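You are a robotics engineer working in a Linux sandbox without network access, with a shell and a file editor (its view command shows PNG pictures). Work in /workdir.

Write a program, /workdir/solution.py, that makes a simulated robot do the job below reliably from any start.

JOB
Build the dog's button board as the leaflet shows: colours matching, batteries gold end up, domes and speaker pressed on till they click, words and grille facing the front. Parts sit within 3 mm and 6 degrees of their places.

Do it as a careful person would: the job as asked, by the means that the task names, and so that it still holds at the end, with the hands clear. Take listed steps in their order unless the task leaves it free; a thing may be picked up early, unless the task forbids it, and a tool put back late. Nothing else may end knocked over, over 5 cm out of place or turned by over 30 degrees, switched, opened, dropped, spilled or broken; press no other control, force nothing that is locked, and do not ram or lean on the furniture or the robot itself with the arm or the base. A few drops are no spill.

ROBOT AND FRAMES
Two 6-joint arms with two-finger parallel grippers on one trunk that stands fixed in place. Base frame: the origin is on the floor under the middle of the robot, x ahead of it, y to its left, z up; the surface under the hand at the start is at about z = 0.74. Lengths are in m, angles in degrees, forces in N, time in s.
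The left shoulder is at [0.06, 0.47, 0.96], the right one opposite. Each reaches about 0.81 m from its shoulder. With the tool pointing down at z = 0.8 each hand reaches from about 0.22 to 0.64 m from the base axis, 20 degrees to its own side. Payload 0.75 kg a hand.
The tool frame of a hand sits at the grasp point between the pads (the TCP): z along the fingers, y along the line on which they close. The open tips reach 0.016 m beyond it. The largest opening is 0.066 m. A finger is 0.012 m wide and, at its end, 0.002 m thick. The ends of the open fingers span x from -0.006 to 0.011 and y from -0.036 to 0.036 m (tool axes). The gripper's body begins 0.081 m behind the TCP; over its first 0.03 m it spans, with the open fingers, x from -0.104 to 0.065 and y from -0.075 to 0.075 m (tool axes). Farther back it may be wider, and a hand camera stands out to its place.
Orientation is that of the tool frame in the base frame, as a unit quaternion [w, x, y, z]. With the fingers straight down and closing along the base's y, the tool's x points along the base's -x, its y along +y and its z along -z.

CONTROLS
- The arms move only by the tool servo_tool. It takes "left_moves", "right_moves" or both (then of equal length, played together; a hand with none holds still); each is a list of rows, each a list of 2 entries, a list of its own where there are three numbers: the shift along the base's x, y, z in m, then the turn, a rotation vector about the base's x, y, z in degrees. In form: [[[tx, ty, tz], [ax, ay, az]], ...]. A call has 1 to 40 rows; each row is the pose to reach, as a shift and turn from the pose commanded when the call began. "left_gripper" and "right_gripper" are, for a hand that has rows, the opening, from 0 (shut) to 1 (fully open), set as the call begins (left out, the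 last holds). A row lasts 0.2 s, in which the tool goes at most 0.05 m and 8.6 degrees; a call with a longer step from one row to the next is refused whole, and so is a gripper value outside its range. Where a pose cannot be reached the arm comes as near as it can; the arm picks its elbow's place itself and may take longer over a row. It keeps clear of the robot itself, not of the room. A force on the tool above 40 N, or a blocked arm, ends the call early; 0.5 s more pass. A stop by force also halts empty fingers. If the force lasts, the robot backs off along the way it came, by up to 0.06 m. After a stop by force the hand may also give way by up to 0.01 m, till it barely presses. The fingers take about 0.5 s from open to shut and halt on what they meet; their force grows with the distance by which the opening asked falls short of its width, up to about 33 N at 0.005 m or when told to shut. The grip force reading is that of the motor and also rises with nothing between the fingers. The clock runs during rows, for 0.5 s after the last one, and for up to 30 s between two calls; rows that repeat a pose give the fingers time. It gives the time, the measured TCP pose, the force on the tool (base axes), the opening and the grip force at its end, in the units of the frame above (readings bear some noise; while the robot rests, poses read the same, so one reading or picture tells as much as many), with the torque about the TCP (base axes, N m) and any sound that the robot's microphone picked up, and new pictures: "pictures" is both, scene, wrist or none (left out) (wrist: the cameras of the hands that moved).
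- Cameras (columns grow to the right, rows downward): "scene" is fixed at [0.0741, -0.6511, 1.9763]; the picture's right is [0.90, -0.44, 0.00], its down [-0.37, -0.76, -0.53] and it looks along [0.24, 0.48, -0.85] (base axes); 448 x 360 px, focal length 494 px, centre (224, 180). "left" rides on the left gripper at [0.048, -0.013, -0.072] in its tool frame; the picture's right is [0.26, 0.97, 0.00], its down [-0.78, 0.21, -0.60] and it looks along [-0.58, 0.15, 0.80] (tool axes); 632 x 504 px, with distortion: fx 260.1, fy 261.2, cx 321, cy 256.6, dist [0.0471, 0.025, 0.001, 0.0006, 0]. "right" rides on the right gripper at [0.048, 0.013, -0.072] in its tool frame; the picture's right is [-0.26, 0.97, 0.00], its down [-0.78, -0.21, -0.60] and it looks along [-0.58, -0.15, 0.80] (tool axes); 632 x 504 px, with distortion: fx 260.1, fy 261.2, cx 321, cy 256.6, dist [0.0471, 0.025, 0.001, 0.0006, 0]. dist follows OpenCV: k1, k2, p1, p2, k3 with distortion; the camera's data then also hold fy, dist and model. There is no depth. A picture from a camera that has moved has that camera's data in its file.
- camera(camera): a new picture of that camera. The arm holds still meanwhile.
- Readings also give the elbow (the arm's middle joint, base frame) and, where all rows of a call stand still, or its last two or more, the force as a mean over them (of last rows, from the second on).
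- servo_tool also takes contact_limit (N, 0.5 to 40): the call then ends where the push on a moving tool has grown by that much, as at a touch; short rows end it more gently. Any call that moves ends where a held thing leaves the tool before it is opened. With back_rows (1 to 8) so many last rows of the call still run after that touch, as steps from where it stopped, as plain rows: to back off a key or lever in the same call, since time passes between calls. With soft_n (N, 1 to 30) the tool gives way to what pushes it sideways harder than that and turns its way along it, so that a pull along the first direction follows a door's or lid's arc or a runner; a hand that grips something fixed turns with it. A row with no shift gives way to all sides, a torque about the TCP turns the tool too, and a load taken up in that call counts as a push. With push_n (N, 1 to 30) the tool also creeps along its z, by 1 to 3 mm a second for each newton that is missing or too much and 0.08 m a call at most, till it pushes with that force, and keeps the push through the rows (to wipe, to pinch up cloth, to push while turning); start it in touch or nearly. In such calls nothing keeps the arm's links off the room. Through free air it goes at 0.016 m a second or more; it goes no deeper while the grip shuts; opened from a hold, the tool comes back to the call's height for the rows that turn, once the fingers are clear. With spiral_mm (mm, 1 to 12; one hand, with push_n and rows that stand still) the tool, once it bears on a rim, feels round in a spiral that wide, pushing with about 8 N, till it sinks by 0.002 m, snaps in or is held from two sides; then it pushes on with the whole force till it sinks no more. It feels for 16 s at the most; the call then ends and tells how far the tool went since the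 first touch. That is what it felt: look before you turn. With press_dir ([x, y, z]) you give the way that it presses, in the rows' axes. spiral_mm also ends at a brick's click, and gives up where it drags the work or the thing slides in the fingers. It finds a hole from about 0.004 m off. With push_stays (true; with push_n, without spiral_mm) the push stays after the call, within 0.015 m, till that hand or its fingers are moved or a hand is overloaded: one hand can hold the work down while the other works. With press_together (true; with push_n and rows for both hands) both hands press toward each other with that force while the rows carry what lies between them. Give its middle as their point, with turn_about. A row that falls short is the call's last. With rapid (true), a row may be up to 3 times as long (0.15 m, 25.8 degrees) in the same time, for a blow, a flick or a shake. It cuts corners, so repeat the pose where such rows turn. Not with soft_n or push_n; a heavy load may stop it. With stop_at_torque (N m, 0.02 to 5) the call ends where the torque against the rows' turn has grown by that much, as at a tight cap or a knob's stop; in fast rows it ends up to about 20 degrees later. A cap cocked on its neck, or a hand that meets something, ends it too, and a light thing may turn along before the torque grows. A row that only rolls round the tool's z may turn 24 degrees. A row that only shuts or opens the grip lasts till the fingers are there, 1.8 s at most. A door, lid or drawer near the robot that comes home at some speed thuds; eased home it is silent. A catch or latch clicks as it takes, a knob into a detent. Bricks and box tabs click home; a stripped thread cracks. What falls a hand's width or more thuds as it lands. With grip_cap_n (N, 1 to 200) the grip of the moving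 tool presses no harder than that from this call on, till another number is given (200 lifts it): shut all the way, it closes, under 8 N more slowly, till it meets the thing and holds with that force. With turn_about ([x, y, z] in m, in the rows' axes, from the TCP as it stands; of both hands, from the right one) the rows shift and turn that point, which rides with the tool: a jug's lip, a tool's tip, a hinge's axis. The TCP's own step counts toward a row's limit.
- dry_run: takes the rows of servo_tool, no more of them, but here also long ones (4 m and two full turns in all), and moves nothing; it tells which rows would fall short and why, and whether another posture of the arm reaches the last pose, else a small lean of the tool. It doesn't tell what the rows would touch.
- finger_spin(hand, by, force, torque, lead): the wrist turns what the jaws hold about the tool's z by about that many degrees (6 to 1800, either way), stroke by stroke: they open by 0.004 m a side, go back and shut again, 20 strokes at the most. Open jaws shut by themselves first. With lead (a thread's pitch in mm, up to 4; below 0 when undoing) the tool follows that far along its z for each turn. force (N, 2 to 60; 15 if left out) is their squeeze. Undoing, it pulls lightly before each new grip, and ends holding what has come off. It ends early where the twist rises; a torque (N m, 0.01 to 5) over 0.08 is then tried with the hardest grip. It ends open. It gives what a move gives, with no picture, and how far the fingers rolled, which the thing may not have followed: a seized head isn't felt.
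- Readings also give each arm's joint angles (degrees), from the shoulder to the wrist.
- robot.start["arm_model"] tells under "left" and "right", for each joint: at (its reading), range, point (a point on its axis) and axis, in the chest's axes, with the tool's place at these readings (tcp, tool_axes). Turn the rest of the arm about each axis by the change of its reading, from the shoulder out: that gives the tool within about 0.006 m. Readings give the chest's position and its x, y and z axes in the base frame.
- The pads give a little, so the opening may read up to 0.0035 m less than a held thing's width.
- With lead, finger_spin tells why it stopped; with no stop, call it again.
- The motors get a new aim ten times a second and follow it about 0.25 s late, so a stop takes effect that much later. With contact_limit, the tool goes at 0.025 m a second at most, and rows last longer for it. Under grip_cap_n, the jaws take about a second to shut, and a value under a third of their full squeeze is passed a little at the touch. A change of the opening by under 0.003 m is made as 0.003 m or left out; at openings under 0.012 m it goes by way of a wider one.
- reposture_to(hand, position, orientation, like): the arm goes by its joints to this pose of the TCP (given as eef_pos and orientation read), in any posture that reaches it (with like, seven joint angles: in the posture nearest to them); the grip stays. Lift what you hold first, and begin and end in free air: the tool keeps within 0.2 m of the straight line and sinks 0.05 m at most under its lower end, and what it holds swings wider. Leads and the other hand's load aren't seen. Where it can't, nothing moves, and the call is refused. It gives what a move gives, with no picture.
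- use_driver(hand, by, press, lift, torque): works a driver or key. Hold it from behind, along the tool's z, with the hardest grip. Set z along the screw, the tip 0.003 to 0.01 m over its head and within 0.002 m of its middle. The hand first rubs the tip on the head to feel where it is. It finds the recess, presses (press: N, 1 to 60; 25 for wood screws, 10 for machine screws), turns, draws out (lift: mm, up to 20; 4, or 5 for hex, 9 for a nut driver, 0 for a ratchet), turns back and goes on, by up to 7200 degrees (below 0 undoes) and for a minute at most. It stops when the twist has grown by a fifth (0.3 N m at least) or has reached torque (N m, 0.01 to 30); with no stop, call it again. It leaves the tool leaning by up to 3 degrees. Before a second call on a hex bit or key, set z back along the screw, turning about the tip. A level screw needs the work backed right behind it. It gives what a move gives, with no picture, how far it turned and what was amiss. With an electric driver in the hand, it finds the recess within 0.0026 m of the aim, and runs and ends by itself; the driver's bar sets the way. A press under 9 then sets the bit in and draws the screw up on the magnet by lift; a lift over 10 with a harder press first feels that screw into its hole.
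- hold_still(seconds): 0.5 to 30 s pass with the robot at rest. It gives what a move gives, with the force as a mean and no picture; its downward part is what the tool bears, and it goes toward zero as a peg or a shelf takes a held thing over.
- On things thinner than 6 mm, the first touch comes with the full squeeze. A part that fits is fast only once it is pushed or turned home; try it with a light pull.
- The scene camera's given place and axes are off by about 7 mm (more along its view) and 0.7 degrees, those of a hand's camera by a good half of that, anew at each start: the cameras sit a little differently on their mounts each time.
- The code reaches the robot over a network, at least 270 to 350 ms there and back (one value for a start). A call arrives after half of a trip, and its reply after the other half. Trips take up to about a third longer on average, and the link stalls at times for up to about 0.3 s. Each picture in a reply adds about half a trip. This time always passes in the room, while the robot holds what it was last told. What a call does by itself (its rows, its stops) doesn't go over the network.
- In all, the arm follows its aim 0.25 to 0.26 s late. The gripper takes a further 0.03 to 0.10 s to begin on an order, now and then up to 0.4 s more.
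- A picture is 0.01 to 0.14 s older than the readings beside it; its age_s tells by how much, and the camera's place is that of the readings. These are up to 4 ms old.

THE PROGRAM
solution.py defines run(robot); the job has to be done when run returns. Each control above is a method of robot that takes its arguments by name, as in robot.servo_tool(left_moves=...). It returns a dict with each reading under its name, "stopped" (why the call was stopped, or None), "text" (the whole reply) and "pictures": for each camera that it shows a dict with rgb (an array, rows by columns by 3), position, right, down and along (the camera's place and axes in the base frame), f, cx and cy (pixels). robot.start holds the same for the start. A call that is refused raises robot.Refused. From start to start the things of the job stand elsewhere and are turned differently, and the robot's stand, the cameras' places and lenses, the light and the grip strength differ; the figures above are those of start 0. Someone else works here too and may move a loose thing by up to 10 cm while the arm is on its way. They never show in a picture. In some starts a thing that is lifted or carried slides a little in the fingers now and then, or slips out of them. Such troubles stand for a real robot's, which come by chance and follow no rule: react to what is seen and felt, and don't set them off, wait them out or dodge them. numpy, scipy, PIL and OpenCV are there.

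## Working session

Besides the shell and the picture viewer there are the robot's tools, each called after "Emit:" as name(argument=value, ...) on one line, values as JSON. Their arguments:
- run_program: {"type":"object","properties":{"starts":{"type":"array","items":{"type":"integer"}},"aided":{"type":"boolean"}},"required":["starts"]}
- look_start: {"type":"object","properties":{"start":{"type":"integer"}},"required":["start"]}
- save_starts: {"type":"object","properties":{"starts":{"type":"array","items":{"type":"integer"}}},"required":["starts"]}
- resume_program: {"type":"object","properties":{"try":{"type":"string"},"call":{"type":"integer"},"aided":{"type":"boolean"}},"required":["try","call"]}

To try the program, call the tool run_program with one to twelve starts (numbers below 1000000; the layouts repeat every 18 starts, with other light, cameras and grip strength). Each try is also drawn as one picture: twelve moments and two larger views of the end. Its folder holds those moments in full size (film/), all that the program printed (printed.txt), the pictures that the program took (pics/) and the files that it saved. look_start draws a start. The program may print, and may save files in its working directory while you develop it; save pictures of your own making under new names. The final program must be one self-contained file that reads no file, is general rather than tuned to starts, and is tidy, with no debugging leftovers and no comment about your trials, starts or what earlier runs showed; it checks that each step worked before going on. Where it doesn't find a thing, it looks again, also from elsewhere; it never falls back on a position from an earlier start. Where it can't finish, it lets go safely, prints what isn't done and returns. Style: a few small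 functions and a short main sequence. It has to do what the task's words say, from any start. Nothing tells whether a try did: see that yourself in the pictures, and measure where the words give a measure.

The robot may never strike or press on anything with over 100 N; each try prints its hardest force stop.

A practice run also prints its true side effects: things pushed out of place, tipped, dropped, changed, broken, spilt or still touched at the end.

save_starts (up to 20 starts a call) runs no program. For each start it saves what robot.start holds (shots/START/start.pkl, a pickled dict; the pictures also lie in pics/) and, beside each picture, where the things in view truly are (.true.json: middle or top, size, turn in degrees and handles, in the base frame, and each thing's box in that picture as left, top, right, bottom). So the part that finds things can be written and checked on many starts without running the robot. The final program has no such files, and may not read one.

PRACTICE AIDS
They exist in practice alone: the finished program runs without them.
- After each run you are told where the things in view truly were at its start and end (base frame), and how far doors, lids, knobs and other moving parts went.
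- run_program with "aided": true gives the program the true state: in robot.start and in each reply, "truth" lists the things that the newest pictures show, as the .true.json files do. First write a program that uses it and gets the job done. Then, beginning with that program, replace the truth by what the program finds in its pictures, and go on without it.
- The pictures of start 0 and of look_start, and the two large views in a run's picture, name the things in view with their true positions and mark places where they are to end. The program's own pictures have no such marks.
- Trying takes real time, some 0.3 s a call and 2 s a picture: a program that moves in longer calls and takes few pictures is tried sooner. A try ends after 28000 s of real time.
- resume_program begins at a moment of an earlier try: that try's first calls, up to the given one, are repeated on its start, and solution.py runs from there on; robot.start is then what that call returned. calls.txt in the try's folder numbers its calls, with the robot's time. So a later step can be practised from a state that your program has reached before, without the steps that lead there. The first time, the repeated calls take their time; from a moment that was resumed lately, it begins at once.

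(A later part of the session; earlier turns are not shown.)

```bash
cd /workdir && cat src/g_moves.py src/h_bench.py
```

```text
# ---------------------------------------------------------------- choosing grips

PAD = shift(-2.5, 0, -13)       # the tool, from the middle of the fingertips
GRIP_HEIGHTS = {"base": [12.5], "battery": [22.0, 14.0], "dome": [10.0]}
WAYS = {"base": [UPRIGHT], "dome": [UPRIGHT], "battery": [UPRIGHT, LYING],
        "speaker": [UPRIGHT, ON_END, inv(ON_END)]}


@dataclass
class Move:
    arm: Arm
    grip: np.ndarray        # the tool's pose in the part's frame
    width: float
    target: np.ndarray      # the part's pose where it is let go
    final: bool
    cost: float


def grips(kind):
    """Poses of the tool in a part's frame, and the part's width between the fingers."""
    if kind != "speaker":
        tilts = range(-150, 151, 5) if kind == "battery" else range(-45, 51, 5)
        height, azimuth, tilt = np.array(list(product(GRIP_HEIGHTS[kind], range(0, 360, 10), tilts))).T
        poses = shift(z=height) @ downward(azimuth, tilt) @ PAD
        return poses, np.full(len(poses), np.ptp(SOLIDS[kind][:, 0]))
    offset, azimuth, tilt = np.array(list(product((-30, -15, 0, 15, 30), (90, -90), range(-180, 180, 10)))).T
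    across_faces = shift(0, offset, 27) @ downward(azimuth, tilt) @ PAD
    across_height = shift(0, offset, 23) @ turn(Y, 90) @ downward(azimuth, tilt) @ PAD
    return np.concatenate([across_faces, across_height]), np.repeat([28.0, 46.0], len(offset))


def jaws(width):
    """How far to open for a part of this width."""
    return min(width + 14, OPEN)


def effort(arm, terrain, tools, width):
    """How awkward each pose of the tool is for an arm; inf where it is out of reach or touches."""
    q, costs = arm.joints(tools), np.full(len(tools), np.inf)
    reachable = np.flatnonzero((q[:, 2] > LOWEST[2] + 2) & (abs(q[:, 5]) < 160))
    above = arm.joints(arm.raised(tools[reachable], HOVER + 10))
    reachable = reachable[abs(above - q[reachable]).max(1) < 30]
    for k in np.array_split(reachable, 1 + len(reachable) // 2000):
        palm = terrain.room(tools[k], PALM)
        k, palm = k[palm >= 5], palm[palm >= 5]
        tips = terrain.room(tools[k], np.vstack(fingers(jaws(width))), headroom=0.5)
        stretch, lean = np.clip(48 - q[k, 2], 0, None) / 10, 3 * (1 + tools[k, 2, 2])
        costs[k] = np.where(tips >= 2, stretch + lean + abs(q[k, 5]) / 300 + 8 / (palm + 3) + 6 / (tips + 3), np.inf)
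    return costs


def efforts(arms, terrain, places, poses, widths):
    """The effort for each place of a part, each arm and each grip."""
    costs = np.full((len(places), len(arms), len(poses)), np.inf)
    upwards = np.einsum("pi,gij->pgj", places[:, 2, :3], poses[:, :3, :3])
    for width in set(widths):
        p, g = np.nonzero((upwards[..., Z] < -0.45) & (abs(upwards[..., Y]) < 0.22) & (widths == width))
        tools = places[p] @ poses[g]
        keys = (tools.reshape(-1, 16) @ np.sqrt(np.arange(2, 18))).round(6)
        _, first, same = np.unique(keys, return_index=True, return_inverse=True)
        for a, arm in enumerate(arms):
            costs[p, a, g] = effort(arm, terrain, tools[first], width)[same]
    pads = (poses @ inv(PAD))[:, :3, 3]
    return costs + abs(pads[:, 1]) / 100 + (pads[:, 2].max() - pads[:, 2]) / 20


def free_spots(bare, heights, size, arms):
    """Places with room for a part: many between the arms, and a few nearer to each."""
    room = CELL * cv2.distanceTransform(np.uint8(bare & (heights <= TABLE)), cv2.DIST_L2, 5)
    reach = np.array([norm(GRID - arm.shoulder[:2], axis=-1) for arm in arms])
    spots = []
    for distance in [reach.max(0)] * 14 + [abs(reach[0] - 480), abs(reach[1] - 480)] * 3:
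        merit = np.where(room > size + 4, 2 * np.minimum(room, size + 14) - distance, -np.inf)
        if merit.max() > -np.inf:
            spots.append(GRID.reshape(-1, 2)[merit.argmax()])
            room[norm(GRID - spots[-1], axis=-1) < 22] = 0
    return spots


def plan(bench, thing, goals, extra=0.0, relay=True):
    """The next move on a part's cheapest way to one of the goals, by way of the table if need be."""
    poses, widths = grips(thing.kind)
    terrain = bench.terrain(thing)
    picking = efforts(bench.arms, terrain, thing.pose[None], poses, widths)[0]
    for arm, tool in bench.failed:
        picking[bench.arms.index(arm)] += 3 * (norm((thing.pose @ poses - tool) * [50, 50, 50, 1], axis=(1, 2)) < 25)
    onward = efforts(bench.arms, terrain, goals, poses, widths)
    onward += np.reshape(extra, (-1, 1, 1))
    places = goals
    if relay and (picking + onward).min() > 8:
        ways = WAYS[thing.kind][:1 if thing.upright else None]
        spots = free_spots(bench.bare, terrain.heights, 48 if thing.kind == "speaker" else RADIUS[thing.kind] + 2, bench.arms)
        yaws = range(0, 360, 20 if thing.kind == "speaker" else 10)
        rests = np.array([resting(thing.kind, way, *spot, yaw) for way, spot, yaw in product(ways, spots, yaws)])
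        staging, direct = efforts(bench.arms, terrain, rests, poses, widths), onward
        for _ in range(3):
            to_go = 3 + (staging + onward.min(0)).min((1, 2), keepdims=True)
            onward = np.concatenate([direct, staging + to_go])
        places = np.concatenate([goals, rests])
    total = picking + onward
    p, a, g = np.unravel_index(total.argmin(), total.shape)
    return Move(bench.arms[a], poses[g], widths[g], places[p], p < len(goals), total[p, a, g])


# ---------------------------------------------------------------- the work bench

# Views for the left arm, mirrored for the right: x and y from the board, distance, azimuth, tilt, ray.
BOARD_VIEWS = [(-21, 0, 300, 40, 0, 30), (-21, 0, 260, 5, -5, 38), (-21, 0, 230, -15, 15, 8),
               (-21, 0, 250, -45, 28, 8), (-21, 0, 280, -45, -20, 40), (-21, 0, 250, -80, 20, 8),
               (-21, 0, 250, -95, 0, 36), (-21, 0, 260, -145, -15, 8)]
TABLE_VIEWS = [(-200, 40, 280, -20, -20, 12), (-190, 130, 260, 15, 5, 10), (-200, 230, 300, -10, -20, 12),
               (-190, 300, 260, 10, 0, 14), (-190, 400, 300, -25, -20, 12), (-70, 370, 280, 20, -20, 12),
               (-60, 220, 260, 0, -15, 12), (50, 250, 280, 10, 0, 10), (110, 380, 300, -20, -15, 14)]
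SEATS = {"base": 0.0, "battery": 4.0, "dome": 16.0}     # a part's foot above its socket's floor
SLOT = np.array([78.15, 0.0, SOCKET_FLOOR - TABLE])
COUNTS = {"base": 6, "battery": 6, "dome": 6, "speaker": 1}


class Board:
    """The board, its sockets by colour, and the parts fitted to it, which move with it."""

    def __init__(self, pose, sockets):
        self.pose, self.sockets, self.parts = pose, sockets, []

    def traces(self, shot, pose):
        for colour, socket in self.sockets.items():
            stack = [part for part in self.parts if part.colour == colour]
            if stack:
                yield from stack[-1].traces(shot, pose @ shift(*socket) @ shift(z=SEATS[stack[-1].kind]))
            else:
                yield *shot.outline(apply(pose, socket + DISC)), colour

    def spot(self, shots):
        """Rough poses that put at least four sockets under patches of their colours."""
        for shot in shots:
            patches = [(socket, middle) for colour, socket in self.sockets.items()
                       for middle, narrow, wide, _ in shot.blobs(colour, BOARD_TOP + 6) if 32 < narrow and wide < 85]
            for (a, at), (b, bt) in combinations(patches, 2):
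                pose = shift(*at[:2], self.pose[Z, 3]) @ turn(Z, bearing(bt - at) - bearing(b - a)) @ shift(*-a[:2])
                if sum(norm((apply(pose, socket)[0] - middle)[:2]) < 12 for socket, middle in patches) >= 4:
                    yield pose

    def follow(self, shots):
        """Keep up with the board as it slides. Returns False if the pictures show that it has gone."""
        before, found = self.pose, False
        for self.pose in chain([before], self.spot(shots)):
            shares = fit(self, shots, (3, 3, 0.5, 0, 0, 1.5), 12)
            if found := max(shares, default=0) > 0.45:
                break
        self.pose = shift(z=before[Z, 3] - self.pose[Z, 3]) @ self.pose if found else before
        for part in self.parts:
            part.pose = self.pose @ inv(before) @ part.pose
        return found or not len(shares)

    def covers(self, thing):
        return (abs(apply(inv(self.pose), thing.middle)[0, :2]) < BOARD[-1, :2]).all()

    def seats(self, thing):
        """The free poses in which a part would be in its place."""
        if thing.kind == "speaker":
            return self.pose[None] @ shift(*SLOT)
        taken = [part.pose[:3, 3] for part in self.parts if part.kind == thing.kind and part is not thing]
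        seats = [self.pose @ shift(*socket) @ shift(z=SEATS[thing.kind])
                 for colour, socket in self.sockets.items() if thing.colour in (colour, "gold")]
        yaws = [0] if thing.kind == "dome" else range(0, 360, 10)
        return np.array([seat @ turn(Z, yaw) for seat in seats for yaw in yaws
                         if all(norm(seat[:3, 3] - place) > 20 for place in taken)])

    def seat(self, thing):
        """The seat that is nearest to a part."""
        return min(self.seats(thing), key=lambda seat: norm(gap(seat, thing.pose)))

    def holds(self, thing):
        """Whether a part is in its place."""
        miss = gap(self.seat(thing), thing.pose)
        turned = thing.kind in ("dome", "speaker") and (abs(miss[5]) > 4 or not thing.known)
        level = norm(miss[3:5]) < (8 if thing.kind == "battery" else 3.5)
        return norm(miss[:2]) < 3.5 and miss[Z] < 3 and level and not turned


class Bench:
    """The two arms, and what is known of the table before them."""

    def __init__(self, robot):
        self.arms = [Arm(robot, side) for side in ("left", "right")]
        self.busy = set(self.arms)
        self.things, self.leaflet = [], None
        self.failed = []        # arms and tool poses of the grips that came to nothing
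        self.heights = np.full(GRID.shape[:2], TABLE + 210)
        for arm in self.arms:
            arm.settle(arm.q)

    def terrain(self, *without):
        heights = self.heights.copy()
        if self.leaflet is not None:
            raise_to(heights, apply(self.board.pose, BOARD))
        for thing in self.things:
            if thing not in without:
                raise_to(heights, thing.solid)
        return Terrain(heights)

    def park(self, arm):
        home = shift(330, arm.shoulder[1], 1030) @ downward(0, 0)
        arm.move(*route(arm, self.terrain(), home, hand(OPEN)), step=40)
        self.busy.discard(arm)

    def go(self, arm, pose, terrain, points, **options):
        """Take one arm to a pose, with the other out of its way."""
        for other in self.busy - {arm}:
            self.park(other)
        self.busy.add(arm)
        arm.move(*route(arm, terrain, pose, points), step=40, **options)

    def look(self, arm, target, distance, azimuth, tilt, ray):
        terrain = self.terrain()
        pose = lookout(arm, terrain, target, distance, azimuth, tilt, ray)
        self.go(arm, pose, terrain, hand(OPEN), opening=OPEN)
        shot = Shot(arm)
        return shot if self.leaflet is None else shot.without(apply(self.leaflet, LEAFLET))

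    def overlook(self, arm):
        """A picture of the whole board."""
        middle = self.board.pose[:3, 3]
        return self.look(arm, middle, 230, arm.heading(middle) / 2, 12, 10)

    def tour(self, views):
        """Pictures from both hands of the places round the board."""
        shots = []
        for arm, side in zip(self.arms, (1, -1)):
            for x, y, distance, azimuth, tilt, ray in views:
                with suppress(Trouble):
                    target = apply(self.board.pose, np.array([x, side * y, 0]))[0]
                    shots.append(self.look(arm, target, distance, side * azimuth, tilt, ray))
        return shots

    def circle(self, target, distance):
        """Pictures of a place from four sides."""
        arm, shots = min(self.arms, key=lambda arm: norm(arm.shoulder - target)), []
        for swing, tilt, ray in ((0, 15, 10), (50, 0, 28), (0, -15, 10), (-50, 0, 28)):
            with suppress(Trouble):
                shots.append(self.look(arm, target, distance, arm.heading(target) + swing, tilt, ray))
        return shots

    def find_board(self):
        for distance, y, x in product((380, 440), (70, -60, 200), (490, 400, 580)):
            with suppress(Trouble):
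                found = spot_board(self.look(self.arms[0], np.array([x, y, TABLE]), distance, -15, 15, 8))
                if found:
                    return Board(*found)
        raise Trouble("the board was not found")

    def survey(self):
        """Look the table over, calibrate the arms on it, and find the parts."""
        board = self.board = self.find_board()
        self.heights = np.maximum(fixtures(board.pose @ shift(120)), TABLE + 100)
        shots = self.tour(BOARD_VIEWS + TABLE_VIEWS)
        for window in (40, 8):
            calibrate(self.arms, shots, board, [], window)
        leaflet = inv(board.pose) @ find_leaflet(shots, board.pose)
        shots = [shot.without(apply(board.pose @ leaflet, LEAFLET)) for shot in shots]
        self.things = detect(shots, guesses(shots, TABLE), [])
        calibrate(self.arms, shots, board, [thing for thing in self.things if thing.kind in ("base", "dome")], 6)
        self.leaflet = board.pose @ leaflet
        self.update(shots)
        self.bare, clutter = find_clutter(shots, board.pose, self.leaflet, self.things)
        self.heights = np.maximum(clutter, fixtures(self.leaflet))

    def update(self, shots):
        """Bring the list of loose parts into line with new pictures."""
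        self.board.follow(shots)
        for thing in [thing for thing in self.things if not thing.fitted]:
            shares = fit(thing, nearest(shots, thing), thing.freedom)
            if len(shares) > 1 and shares.max() < 0.5:
                self.things.remove(thing)
        perched = [thing for floor in (BOARD_TOP - 3, BOARD_TOP + 12) for thing in guesses(shots, floor)]
        self.things = detect(shots, [*guesses(shots, TABLE), *filter(self.board.covers, perched)], self.things)
        for thing in self.things:
            if thing.kind == "dome" and not thing.fitted:
                thing.known |= read_word(thing, nearest(shots, thing))

    def missing(self, kind):
        return COUNTS[kind] - sum(thing.kind == kind for thing in self.things)

    def search(self, kind, place):
        """Look for the missing parts of a kind: round a place first, then all over the table."""
        looks = (lambda: self.circle(place, 240), lambda: self.tour(BOARD_VIEWS[2::2] + TABLE_VIEWS))
        for look in looks:
            if self.missing(kind):
                self.update(look())
```

```bash
cd /workdir && cat src/i_job.py src/dev_log.py src/f_plan.py
```

```text
# ---------------------------------------------------------------- handling a part

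ENTRY = {"base": 7.0, "battery": 17.0, "dome": 5.0, "speaker": 7.0}     # how far a part goes in
PUSHES = {"base": [8], "battery": [12], "dome": [15, 21, 27], "speaker": [15, 21, 27]}
CLEARANCE = 3.0
LEANS = np.array([0, 10, 13, 16])


def recognise(thing, shots, spread):
    """Fit a part to close pictures. Returns whether it is there."""
    found = max(fit(thing, shots, spread, 10), default=0) > 0.5
    if found and thing.kind == "dome":
        thing.known |= read_word(thing, shots)
    return found


def pick(bench, thing, move):
    """Close the fingers on a part. Returns its pose in the tool frame."""
    arm = move.arm
    bench.go(arm, arm.raised(thing.pose @ move.grip, HOVER), bench.terrain(), hand(OPEN), opening=OPEN)
    before = thing.pose
    if not recognise(thing, [Shot(arm)], thing.freedom * [1, 1, 0, 0, 0, 1]):
        raise Lost(f"the {thing} is not where it was")
    if norm(gap(before, thing.pose)) > 8:
        raise Trouble(f"the {thing} has moved")
    grip = thing.pose @ move.grip
    arm.move(arm.raised(grip, 30), opening=jaws(move.width))
    arm.creep([arm.raised(grip, height) for height in (22, 14, 7, 0)])
    if arm.tool()[Z, 3] > grip[Z, 3] + 5:
        raise Lost(f"something is in the way at the {thing}")
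    arm.rest(4, opening=0)
    if abs(arm.opening + 1.5 - move.width) > 3:
        raise Lost(f"the fingers missed the {thing}")
    held = inv(arm.tool()) @ thing.pose
    held[Y, 3] = inv(move.grip)[Y, 3]
    return held


def inspect(arm, thing, held, width, shot):
    """Measure how a part lies between the fingers."""
    thing.pose = arm.tool() @ held
    if arm.opening < width - 6:
        raise Lost(f"the {thing} slipped out")
    if recognise(thing, [shot], (3, 3, 3, 3, 3, 3 * (thing.kind == "speaker" or not thing.upright))):
        return inv(arm.tool()) @ thing.pose
    return held


def carry(bench, thing, move, held):
    """Bring a held part over its target. Returns how it lies in the fingers there, and the target."""
    arm, board, target = move.arm, bench.board, shift(z=-CLEARANCE * move.final) @ move.target
    load = np.vstack([hand(move.width), apply(held, SOLIDS[thing.kind][::3])])
    above = arm.raised(target @ inv(held), ENTRY[thing.kind] * move.final + 32)
    bench.go(arm, above, bench.terrain(thing), load)
    shot, before, thing.pose = Shot(arm), board.pose, arm.tool() @ held
    if move.final:
        board.follow([shot.without(thing.solid)])
        target = board.pose @ inv(before) @ target
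        if thing.colour in COLOURS:
            shot = shot.without(apply(target, rings((29, -SEATS[thing.kind]), (29, 0))))
    if arm.opening < move.width - 6 or fit(thing, [shot], np.full(6, 0.01), 3).sum() < 0.7:
        held = inspect(arm, thing, held, move.width, shot)
    return held, target


def approach(arm, pose):
    """Steps down to a pose on which no joint has to turn back, so that none rests in its play."""
    aside = turn(Z, arm.heading(pose[:3, 3]))[:3, Y] * np.sign(arm.leads[0])
    return [arm.raised(shift(*-aside * height / 6) @ pose, height, -height / 5) for height in (22, 16, 10, 5, 0)]


def bear_on(arm, thing, forces):
    """Push a part home, harder each time, until it clicks."""
    for newtons in forces:
        if not thing.clicked:
            clicks = arm.clicks
            arm.push(newtons)
            thing.clicked = arm.clicks > clicks


def put(thing, move, held, target):
    """Lower a held part onto its target, feel for the seat if it meets the rim, and push it home."""
    arm, entry, goal = move.arm, ENTRY[thing.kind] * move.final, target @ inv(held)
    arm.creep(approach(arm, shift(z=entry + 3) @ goal) + [shift(z=entry - 4) @ goal])
    thing.pose, clicks = arm.tool() @ held, arm.clicks
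    if arm.opening < move.width - 6:
        raise Lost(f"the {thing} slipped out")
    if move.final:
        arm.seek(6)
        if arm.tool()[Z, 3] - goal[Z, 3] > entry - 3.5:
            arm.seek(10, spiral_mm=5)
        thing.clicked = arm.clicks > clicks
        if target[Z, Z] > 0.999:
            bear_on(arm, thing, PUSHES[thing.kind])
        else:       # drawn against the slot's front edge, it falls upright into the slot
            arm.creep([shift(*-step * target[:2, X], -1) @ arm.tool() for step in (3, 5)])


def let_go(arm, opening):
    """Open the fingers and draw them up clear."""
    arm.settle(arm.q)
    arm.rest(3, opening=opening)
    arm.move(arm.raised(arm.tool(), np.clip(TABLE + 140 - arm.tool()[Z, 3], 1, HOVER)), step=10)


def verify(bench, thing, arm, pose, final):
    """Check with pictures that a part that was let go is at a pose, or find out how it differs."""
    arm.rest(2, opening=OPEN)
    shots, thing.pose = [Shot(arm)], pose
    if final:
        shots.append(bench.overlook(arm))
        bench.board.follow([shot.without(1.1 * (thing.solid - thing.middle) + thing.middle) for shot in shots])
        thing.pose = bench.board.seat(thing)
    seated = replace(thing, fitted=final)
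    spread = (1, 1, 3, 3, 3, 2 * (thing.kind == "speaker")) if final else thing.freedom * [1, 1, 0, 0, 0, 1]
    if not recognise(seated, shots, spread):
        raise Lost(f"the {thing} is not where it was put")
    thing.pose, thing.known = seated.pose, seated.known


def press(bench, thing):
    """Press on the top of a part with shut fingertips."""
    azimuth, tilt = np.array(list(product(range(-90, 91, 10), range(0, 51, 5)))).T
    top = thing.middle + thing.middle - thing.pose[:3, 3]
    tools, terrain = shift(*top) @ downward(azimuth, tilt) @ shift(-2.5, 0, -16), bench.terrain(thing)
    costs = np.array([effort(arm, terrain, tools, 0) for arm in bench.arms])
    a, k = np.unravel_index(costs.argmin(), costs.shape)
    arm = bench.arms[a]
    bench.go(arm, arm.raised(tools[k], 35), bench.terrain(), hand(OPEN), opening=0)
    arm.creep([arm.raised(tools[k], height) for height in (24, 16, 8, 0)])
    bear_on(arm, thing, (18, 24, 30))
    arm.move(arm.raised(arm.tool(), HOVER - 12), step=10)
    verify(bench, thing, arm, thing.pose, True)


def face_speaker(bench, speaker):
    """Look at the speaker's broad faces until its grille is seen."""
    if abs(speaker.pose[Z, X]) > 0.7:
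        speaker.known = read_grille(speaker, bench.circle(speaker.middle, 170))
        return
    arms = sorted(bench.arms, key=lambda arm: norm(arm.shoulder - speaker.middle))
    for arm, side in product(arms, (1, -1)):
        with suppress(Trouble):
            if not speaker.known:
                shot = bench.look(arm, speaker.middle, 150, bearing(side * speaker.pose[:3, X]), 5, 40)
                fit(speaker, [shot], speaker.freedom / 3)
                speaker.known = read_grille(speaker, [shot])


# ---------------------------------------------------------------- the job

def next_move(bench, thing):
    goals, extra = shift(z=CLEARANCE) @ bench.board.seats(thing), 0.0
    if thing.kind == "speaker":     # where the slot is far off, it goes in leaning towards the robot
        goals, extra = goals @ shift(-14 + 3 * (LEANS > 0)) @ turn(Y, -LEANS) @ shift(14), LEANS / 3
    return plan(bench, thing, goals, extra)


def transfer(bench, thing, move):
    """Take a part to the move's target; if it cannot get there, put it back."""
    arm, held = move.arm, pick(bench, thing, move)
    back = replace(move, target=thing.pose, final=False)
    try:
        arm.move(arm.raised(arm.tool(), 30), step=12)
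        held = inspect(arm, thing, held, move.width, Shot(arm))
        held, target = carry(bench, thing, move, held)
        put(thing, move, held, target)
    except Trouble:
        thing.pose = arm.tool() @ held
        arm.rest(3)
        if arm.opening < move.width - 6:
            raise Lost(f"the {thing} slipped out") from None
        put(thing, back, *carry(bench, thing, back, held))
        raise
    let_go(arm, jaws(move.width))
    verify(bench, thing, arm, target, move.final)


def advance(bench, thing, move):
    """Take a part one move nearer to being home."""
    board = bench.board
    if not board.holds(thing):
        transfer(bench, thing, move)
    if thing.kind in ("dome", "speaker") and board.holds(thing) and not thing.clicked:
        press(bench, thing)
    if board.holds(thing) and (thing.clicked or thing.kind in ("base", "battery")):
        thing.fitted, thing.pose = True, board.seat(thing)
        board.parts.append(thing)


def fit_all(bench, kind):
    """Fit the parts of one kind, the most awkward first."""
    thing, place = None, bench.board.pose[:3, 3]
    for _ in range(3 * COUNTS[kind] + 6):
        bench.search(kind, place)
        loose = [other for other in bench.things if other.kind == kind and not other.fitted]
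        if kind == "speaker" and loose and not loose[0].known:
            face_speaker(bench, loose[0])
        moves = {other: next_move(bench, other) for other in loose}
        possible = [other for other in loose if moves[other].cost < np.inf or bench.board.holds(other)]
        if not possible:
            break
        thing = thing if thing in possible else max(possible, key=lambda other: moves[other].cost)
        move, grip = moves[thing], thing.pose @ moves[thing].grip
        try:
            advance(bench, thing, move)
        except Trouble as trouble:
            print(trouble)
            bench.failed.append((move.arm, grip))
            for arm in bench.busy:
                with suppress(Trouble):
                    let_go(arm, max(arm.opening, jaws(move.width)))
            if isinstance(trouble, Lost):
                place = np.r_[thing.middle[:2], TABLE]
                bench.things.remove(thing)
    if sum(part.kind == kind for part in bench.board.parts) < COUNTS[kind]:
        raise Trouble(f"not every {kind} could be fitted")


def run(robot):
    bench = Bench(robot)
    try:
        bench.survey()
        for kind in COUNTS:
            fit_all(bench, kind)
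    except Trouble as trouble:
        print("Not done:", trouble)
    for arm in list(bench.busy):
        with suppress(Trouble):
            bench.park(arm)


# ================= development wrapper (not part of the final program)
import pickle as _pickle, time as _time, traceback as _tb
_f = open('dbg.txt', 'w')
np.set_printoptions(precision=1, suppress=True, linewidth=220)
def dbg(*a): _f.write(' '.join(str(x) for x in a) + '\n'); _f.flush()
LOG, STATES, _B = [], [], []
class Spy:
    def __init__(s, robot): s.r = robot; s.start = robot.start; s.Refused = robot.Refused; LOG.append(('start', {}, robot.start))
    def __getattr__(s, n):
        def f(**kw):
            o = getattr(s.r, n)(**kw); c = dict(o)
            c['pictures'] = {k: {**p, 'rgb': cv2.imencode('.png', p['rgb'], [cv2.IMWRITE_PNG_COMPRESSION, 1])[1]} for k, p in (o.get('pictures') or {}).items()}
            LOG.append((n, kw, c))
            if o.get('heard'): dbg('      heard', len(LOG) - 1, o['heard'])
            return o
        return f
def _state(b):
    return dict(k=len(LOG) - 1, arms=[{k: copy(v) for k, v in a.__dict__.items() if k not in ('robot', 'reply')} for a in b.arms], busy=[a.side for a in b.busy],
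                things=[dict(t.__dict__) for t in b.things], board=b.board.pose, sockets=b.board.sockets, leaflet=b.leaflet)
def _truth(thing):
    for n, kw, o in LOG[::-1]:
        if o.get('pictures'):
            T = [t for t in o.get('truth') or [] if thing.kind in t['name'] and (thing.kind in ('battery', 'speaker') or thing.colour in t['name'])]
            B = [t for t in o.get('truth') or [] if t['name'] == 'button board']
            if not T: return ''
            t = min(T, key=lambda t: norm(np.array(t['centre']) * 1000 - thing.middle)); y = lambda t: [v for k, v in t.items() if 'yaw' in k or 'turn' in k]
            return f"true {np.array(t['centre']) * 1000} {y(t)} board {np.array(B[0]['centre']) * 1000 if B else ''} {y(B[0]) if B else ''}"
def _wrap(owner, name, after=None, before=None):
    old = owner[name] if isinstance(owner, dict) else getattr(owner, name)
    def new(*a, **k):
        s = before(*a, **k) if before else None
        r = old(*a, **k)
        if after: after(s, r, *a, **k)
        return r
    owner.__setitem__(name, new) if isinstance(owner, dict) else setattr(owner, name, new)
_G, _V = globals(), [False]
def _desc(a, T):
    az = bearing(T[:3, 1]) - 90; tilt = np.degrees(np.arctan2(T[:2, 2] @ [np.cos(np.radians(az)), np.sin(np.radians(az))], -T[2, 2]))
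    return f'({T[0,3]:.0f},{T[1,3]:.0f}) az{wrap(az):.0f} t{tilt:.0f} J3 {a.joints(T)[2]:.0f}'
def _adv(b, t, m):
    STATES.append(_state(b)); _V[0] = True
    dbg('##', len(LOG) - 1, t, m.arm.side, _desc(m.arm, t.pose @ m.grip), '->', _desc(m.arm, m.target @ m.grip), 'FINAL' if m.final else 'stage', round(m.cost, 1), 'lean', np.degrees(np.arccos(min(m.target[2, 2], 1))).round(), 'cpu', round(_time.process_time()))
_wrap(_G, 'advance', lambda s, r, b, t, m: dbg('   => fitted', t.fitted, 'clicked', t.clicked), _adv)
_wrap(_G, 'fit', lambda s, r, t, shots, *a: _V[0] and dbg('    fit', len(LOG) - 1, 'board' if isinstance(t, Board) else t, np.round(r * 100), gap(s, t.pose)), lambda t, *a: t.pose)
_wrap(_G, 'read_word', lambda s, r, t, shots: _V[0] and dbg('    word', r, gap(s, t.pose)[5].round(1)), lambda t, *a: t.pose)
_wrap(_G, 'read_grille', lambda s, r, t, shots: dbg('    grille', len(LOG) - 1, r, t.pose[:3, 0], t.pose[:3, 2]))
_wrap(_G, 'verify', lambda s, r, b, t, arm, pose, final: dbg('    verify', len(LOG) - 1, gap(b.board.seat(t) if final else pose, t.pose), _truth(t)))
_C = []
def _creep(s, r, a, poses):
    R = turn(Z, -a.heading(poses[-1][:3, 3]))[:3, :3]
    dbg('    creep', len(LOG) - 1, *[R @ gap(p, t)[:3] for p, t in zip(poses, _C[-len(poses):])], 'rot', gap(poses[-1], a.tool())[3:], 'Fz', a.force[2], 'open', round(a.opening, 1))
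_wrap(Arm, 'settle', lambda s, r, a, q: _C.append(a.tool()))
_wrap(Arm, 'creep', _creep)
def _push(s, r, a, n, **k):
    o = LOG[-2][2]; h = a.heading(s[:3, 3]); R = turn(Z, -h)[:3, :3]
    dbg('    SPIRAL' if k else '    push', len(LOG) - 2, n, 'went', R @ gap(s, a.tool())[:3], gap(s, a.tool())[3:], 'z', a.tool()[2, 3].round(1), 'Fz', o[a.side + '_force'][2], 'dt', round(o['clock'] - LOG[-3][2]['clock'], 1), (o['stopped'] or '')[28:80])
_wrap(Arm, 'push', _push, lambda a, *x, **k: a.tool())
_wrap(Arm, 'seek', _push, lambda a, *x, **k: a.tool())
def _upd(b, shots): _V[0] = False
_wrap(Bench, 'update', lambda s, r, b, shots: dbg('  update', len(LOG) - 1, len(shots), [sum(t.kind == k for t in b.things) for k in SOLIDS], [(str(t), t.middle, t.pose[2, 2].round(2)) for t in b.things if not t.fitted and (t.perched or not t.upright)], 'cpu', round(_time.process_time())), _upd)
_wrap(Bench, '__init__', lambda s, r, b, robot: _B.append(b))
_print = print
def print(*a): _print(*[str(x)[:70] for x in a]); dbg('!!', len(LOG) - 1, *a, [f'{f.name}:{f.lineno}' for x in a if isinstance(x, Exception) for f in _tb.extract_tb(x.__traceback__) if f.name != 'new'])
_run = run
def run(robot):
    try: _run(Spy(robot))
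    except Exception: _print('CRASH', _tb.format_exc()[-900:]); dbg('!! CRASH', _tb.format_exc())
    finally:
        b = _B[0]; STATES.append(_state(b))
        _pickle.dump((LOG, dict(states=STATES, heights=b.heights, bare=getattr(b, 'bare', None))), open('log.pkl', 'wb'))
        _print('fitted', [sum(t.kind == k and t.fitted for t in b.things) for k in SOLIDS], 'calls', len(LOG))
# ---------------------------------------------------------------- room to move

CELL = 2.0
GRID = np.stack(np.meshgrid(np.arange(100, 940, CELL), np.arange(-660, 760, CELL), indexing="ij"), -1)
MARGINS = (0, 2, 5, 9, 14)
PALM = np.vstack([block((-35, 20), (-75, 75), (-73, -97), 15), block((38, 65), (-26, 26), (-70, -95), 14),
                  block((-104, -60), (-22, 22), (-88, -135), 15), block((-38, 38), (-38, 38), (-100, -230), 26)])


def hand(opening):
    return np.vstack([*fingers(opening), PALM])


def raise_to(heights, points):
    """Enter a convex body into a height map."""
    hull = cv2.convexHull(np.round((points[:, 1::-1] - GRID[0, 0, ::-1]) / CELL).astype(np.int32))
    inside = cv2.fillConvexPoly(np.zeros(heights.shape, np.uint8), hull, 1) > 0
    heights[inside] = np.maximum(heights[inside], points[:, 2].max())


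def fixtures(leaflet):
    """Heights of the table, the robot's stand and the leaflet that leans behind the board."""
    local = (GRID - leaflet[:2, 3]) @ leaflet[:2, :2]
    heights = TABLE + np.clip(1.6 * (local[..., 0] + 5), 0, 330) * (abs(local[..., 1]) < 212)
    heights[GRID[..., 0] < 178] = 836
    heights[np.hypot(GRID[..., 0] - 60, abs(GRID[..., 1]) - 470) < 110] = 1000
    return heights


def average(shots, images, points):
    """For each point, the mean of the images at its pixels; NaN where no picture shows it."""
    total = np.zeros((len(points), 2))
    rows = np.resize(points, (len(points) // 1000 + 1, 1000, 3))
    for shot, image in zip(shots, images):
        image = np.dstack([image * shot.clear, shot.clear]).astype(np.float32)
        total += shot.sample(shot.project(rows), image).reshape(-1, 2)[:len(points)]
    return total[:, 0] / np.where(total[:, 1] > 0.5, total[:, 1], np.nan)


def find_leaflet(shots, board):
    """The pose of the leaflet's foot, from its white edge behind the board."""
    xs, ys = np.arange(104, 220), np.arange(-300, 301, 4)
    points = apply(board, np.array(list(product(xs, ys, [0]))))
    light = average(shots, [tint(shot.rgb, "white") for shot in shots], points).reshape(len(xs), -1)
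    edge = light[4:] > 1.15 * light[:-4]
    fronts = xs[2 + (edge & (light[4:] > 1.1)).argmax(0)]
    left, right = (np.median(fronts[abs(ys - y) < 70]) for y in (100, -100))
    foot = np.interp(ys, (-300, 300), (2 * right - left, 2 * left - right))
    along = (edge & (abs(xs[2:-2, None] - foot) < 6)).any(0)
    cover = np.convolve(along, np.ones(103), "same")
    if cover.max() < 60:
        raise Trouble("the leaflet was not found")
    middle = np.median(ys[cover == cover.max()])
    return board @ shift((left + right) / 2, middle) @ turn(Z, np.degrees((right - left) / 200))


def find_clutter(shots, board, leaflet, things):
    """Where the table is bare, and the heights of what stands on it besides the parts."""
    greys, colours = [], []
    for shot in shots:
        light, coloured = shot.rgb.max(-1), np.ptp(shot.rgb, axis=-1) > 0.27 * shot.rgb.max(-1)
        odd, coloured = np.uint8(coloured | (light < 0.6) | (light > 1.35)), np.uint8(coloured)
        for thing, mask in product(things, (odd, coloured)):
            shot.blank(mask, 1.15 * (thing.solid - thing.middle) + thing.middle)
        shot.blank(coloured, apply(board, BOARD))
        greys.append(1 - odd)
        colours.append(coloured)
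    cells, heights = np.dstack([GRID, np.full(GRID.shape[:2], TABLE)]), fixtures(leaflet)
    raise_to(heights, apply(board, BOARD))
    grey = average(shots, greys, cells.reshape(-1, 3)).reshape(heights.shape)
    bare = cv2.medianBlur(np.uint8(grey > 0.4), 5) > 0
    across, along = np.moveaxis(apply(inv(board), cells)[..., :2], -1, 0)
    edge = next(x for x in range(-150, -400, -2) if bare[(abs(across - x) < 2) & (abs(along) < 300)].mean() < 0.2)
    solid = ~bare & (across > edge + 4) & (heights == TABLE)
    clutter = TABLE + solid * np.where(np.isnan(grey), 120, 7)
    for height in range(12, 130, 12):
        solid[solid] = average(shots, colours, cells[solid] + [0, 0, height]) > 0.7
        body = cv2.morphologyEx(np.uint8(solid), cv2.MORPH_OPEN, None)
        clutter = np.maximum(clutter, cv2.dilate(body, None, iterations=height // 30) * (TABLE + height + 12))
    patches = cv2.connectedComponents(np.uint8(bare & (across > edge) & (heights == TABLE)), connectivity=4)[1]
    beside = patches[(np.hypot(across, along) < 250) & (patches > 0)]
    return np.isin(patches, beside), clutter


class Terrain:
    """A height map that tells how much room the hand has."""

    def __init__(self, heights):
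        self.heights = heights
        sizes = [1 + 2 * round(margin / CELL) for margin in MARGINS]
        self.levels = [cv2.dilate(np.float32(heights), cv2.getStructuringElement(cv2.MORPH_ELLIPSE, (s, s))).ravel()
                       for s in sizes]

    def room(self, poses, points, headroom=np.inf):
        """The widest margin that points of the tool keep at each pose; -1 where they touch."""
        world = apply(poses.astype(np.float32), points.astype(np.float32))
        i, j = (np.clip(((world[..., k] - GRID[0, 0, k]) / CELL + 0.5).astype(int), 0, GRID.shape[k] - 1)
                for k in (X, Y))
        cells, room = i * GRID.shape[1] + j, np.full(poses.shape[:-2], -1.0)
        for margin, level in zip(MARGINS, self.levels):
            room[(world[..., 2] > level[cells] + np.minimum(margin, headroom)).all(-1)] = margin
        return room


def route(arm, terrain, end, points):
    """The lowest clear way to a pose: up, across and down."""
    start = arm.tool()
    halfway = arm.path(start, end, 10)
    halfway = halfway[len(halfway) // 2]
    for margin in (14, 5):
        for height, back in sorted(product((0, 15, 30, 50, 75, 105, 140, 190), (0, 70, 150)), key=sum):
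            level = min(start[2, 3], end[2, 3]) + height
            stops = [arm.raised(pose, max(level - pose[2, 3], 0), b)
                     for pose, b in ((start, 0), (halfway, back), (end, 0))]
            way = np.concatenate([arm.path(*stops[:2], 12), arm.path(*stops[1:], 12)])
            q = arm.joints(way)
            if abs(np.diff(q, axis=0)).max() < 30 and terrain.room(way, points).min() >= margin:
                return stops + [end]
    raise Trouble("there is no clear way to a place")


def lookout(arm, terrain, target, distance, azimuth, tilt, ray):
    """A clear pose, near the one asked for, whose camera has the target at `ray` degrees from the fingers."""
    options = np.array(list(product((1, 1.2, 1.45), range(-60, 61, 15), range(-10, 41, 5), (0, 15, 28))))
    scale, more_swing, more_tilt, more_ray = options.T
    sight = turn(Y, -np.minimum(ray + more_ray, 40))[:, :3, 2] * (distance * scale)[:, None]
    poses = (shift(*target) @ downward(azimuth + more_swing, tilt + more_tilt)
             @ shift(*(np.array([-48, 0, 72]) - sight).T))
    cost = 60 * (scale - 1) + abs(more_swing) / 2 + abs(more_tilt) + more_ray / 2
    reachable = ~np.isnan(arm.joints(poses)[:, 0])
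    poses, cost = poses[reachable], cost[reachable]
    clear = terrain.room(poses, hand(OPEN)) >= 14
    if not clear.any():
        raise Trouble("there is no place to look from")
    return poses[clear][cost[clear].argmin()]
```

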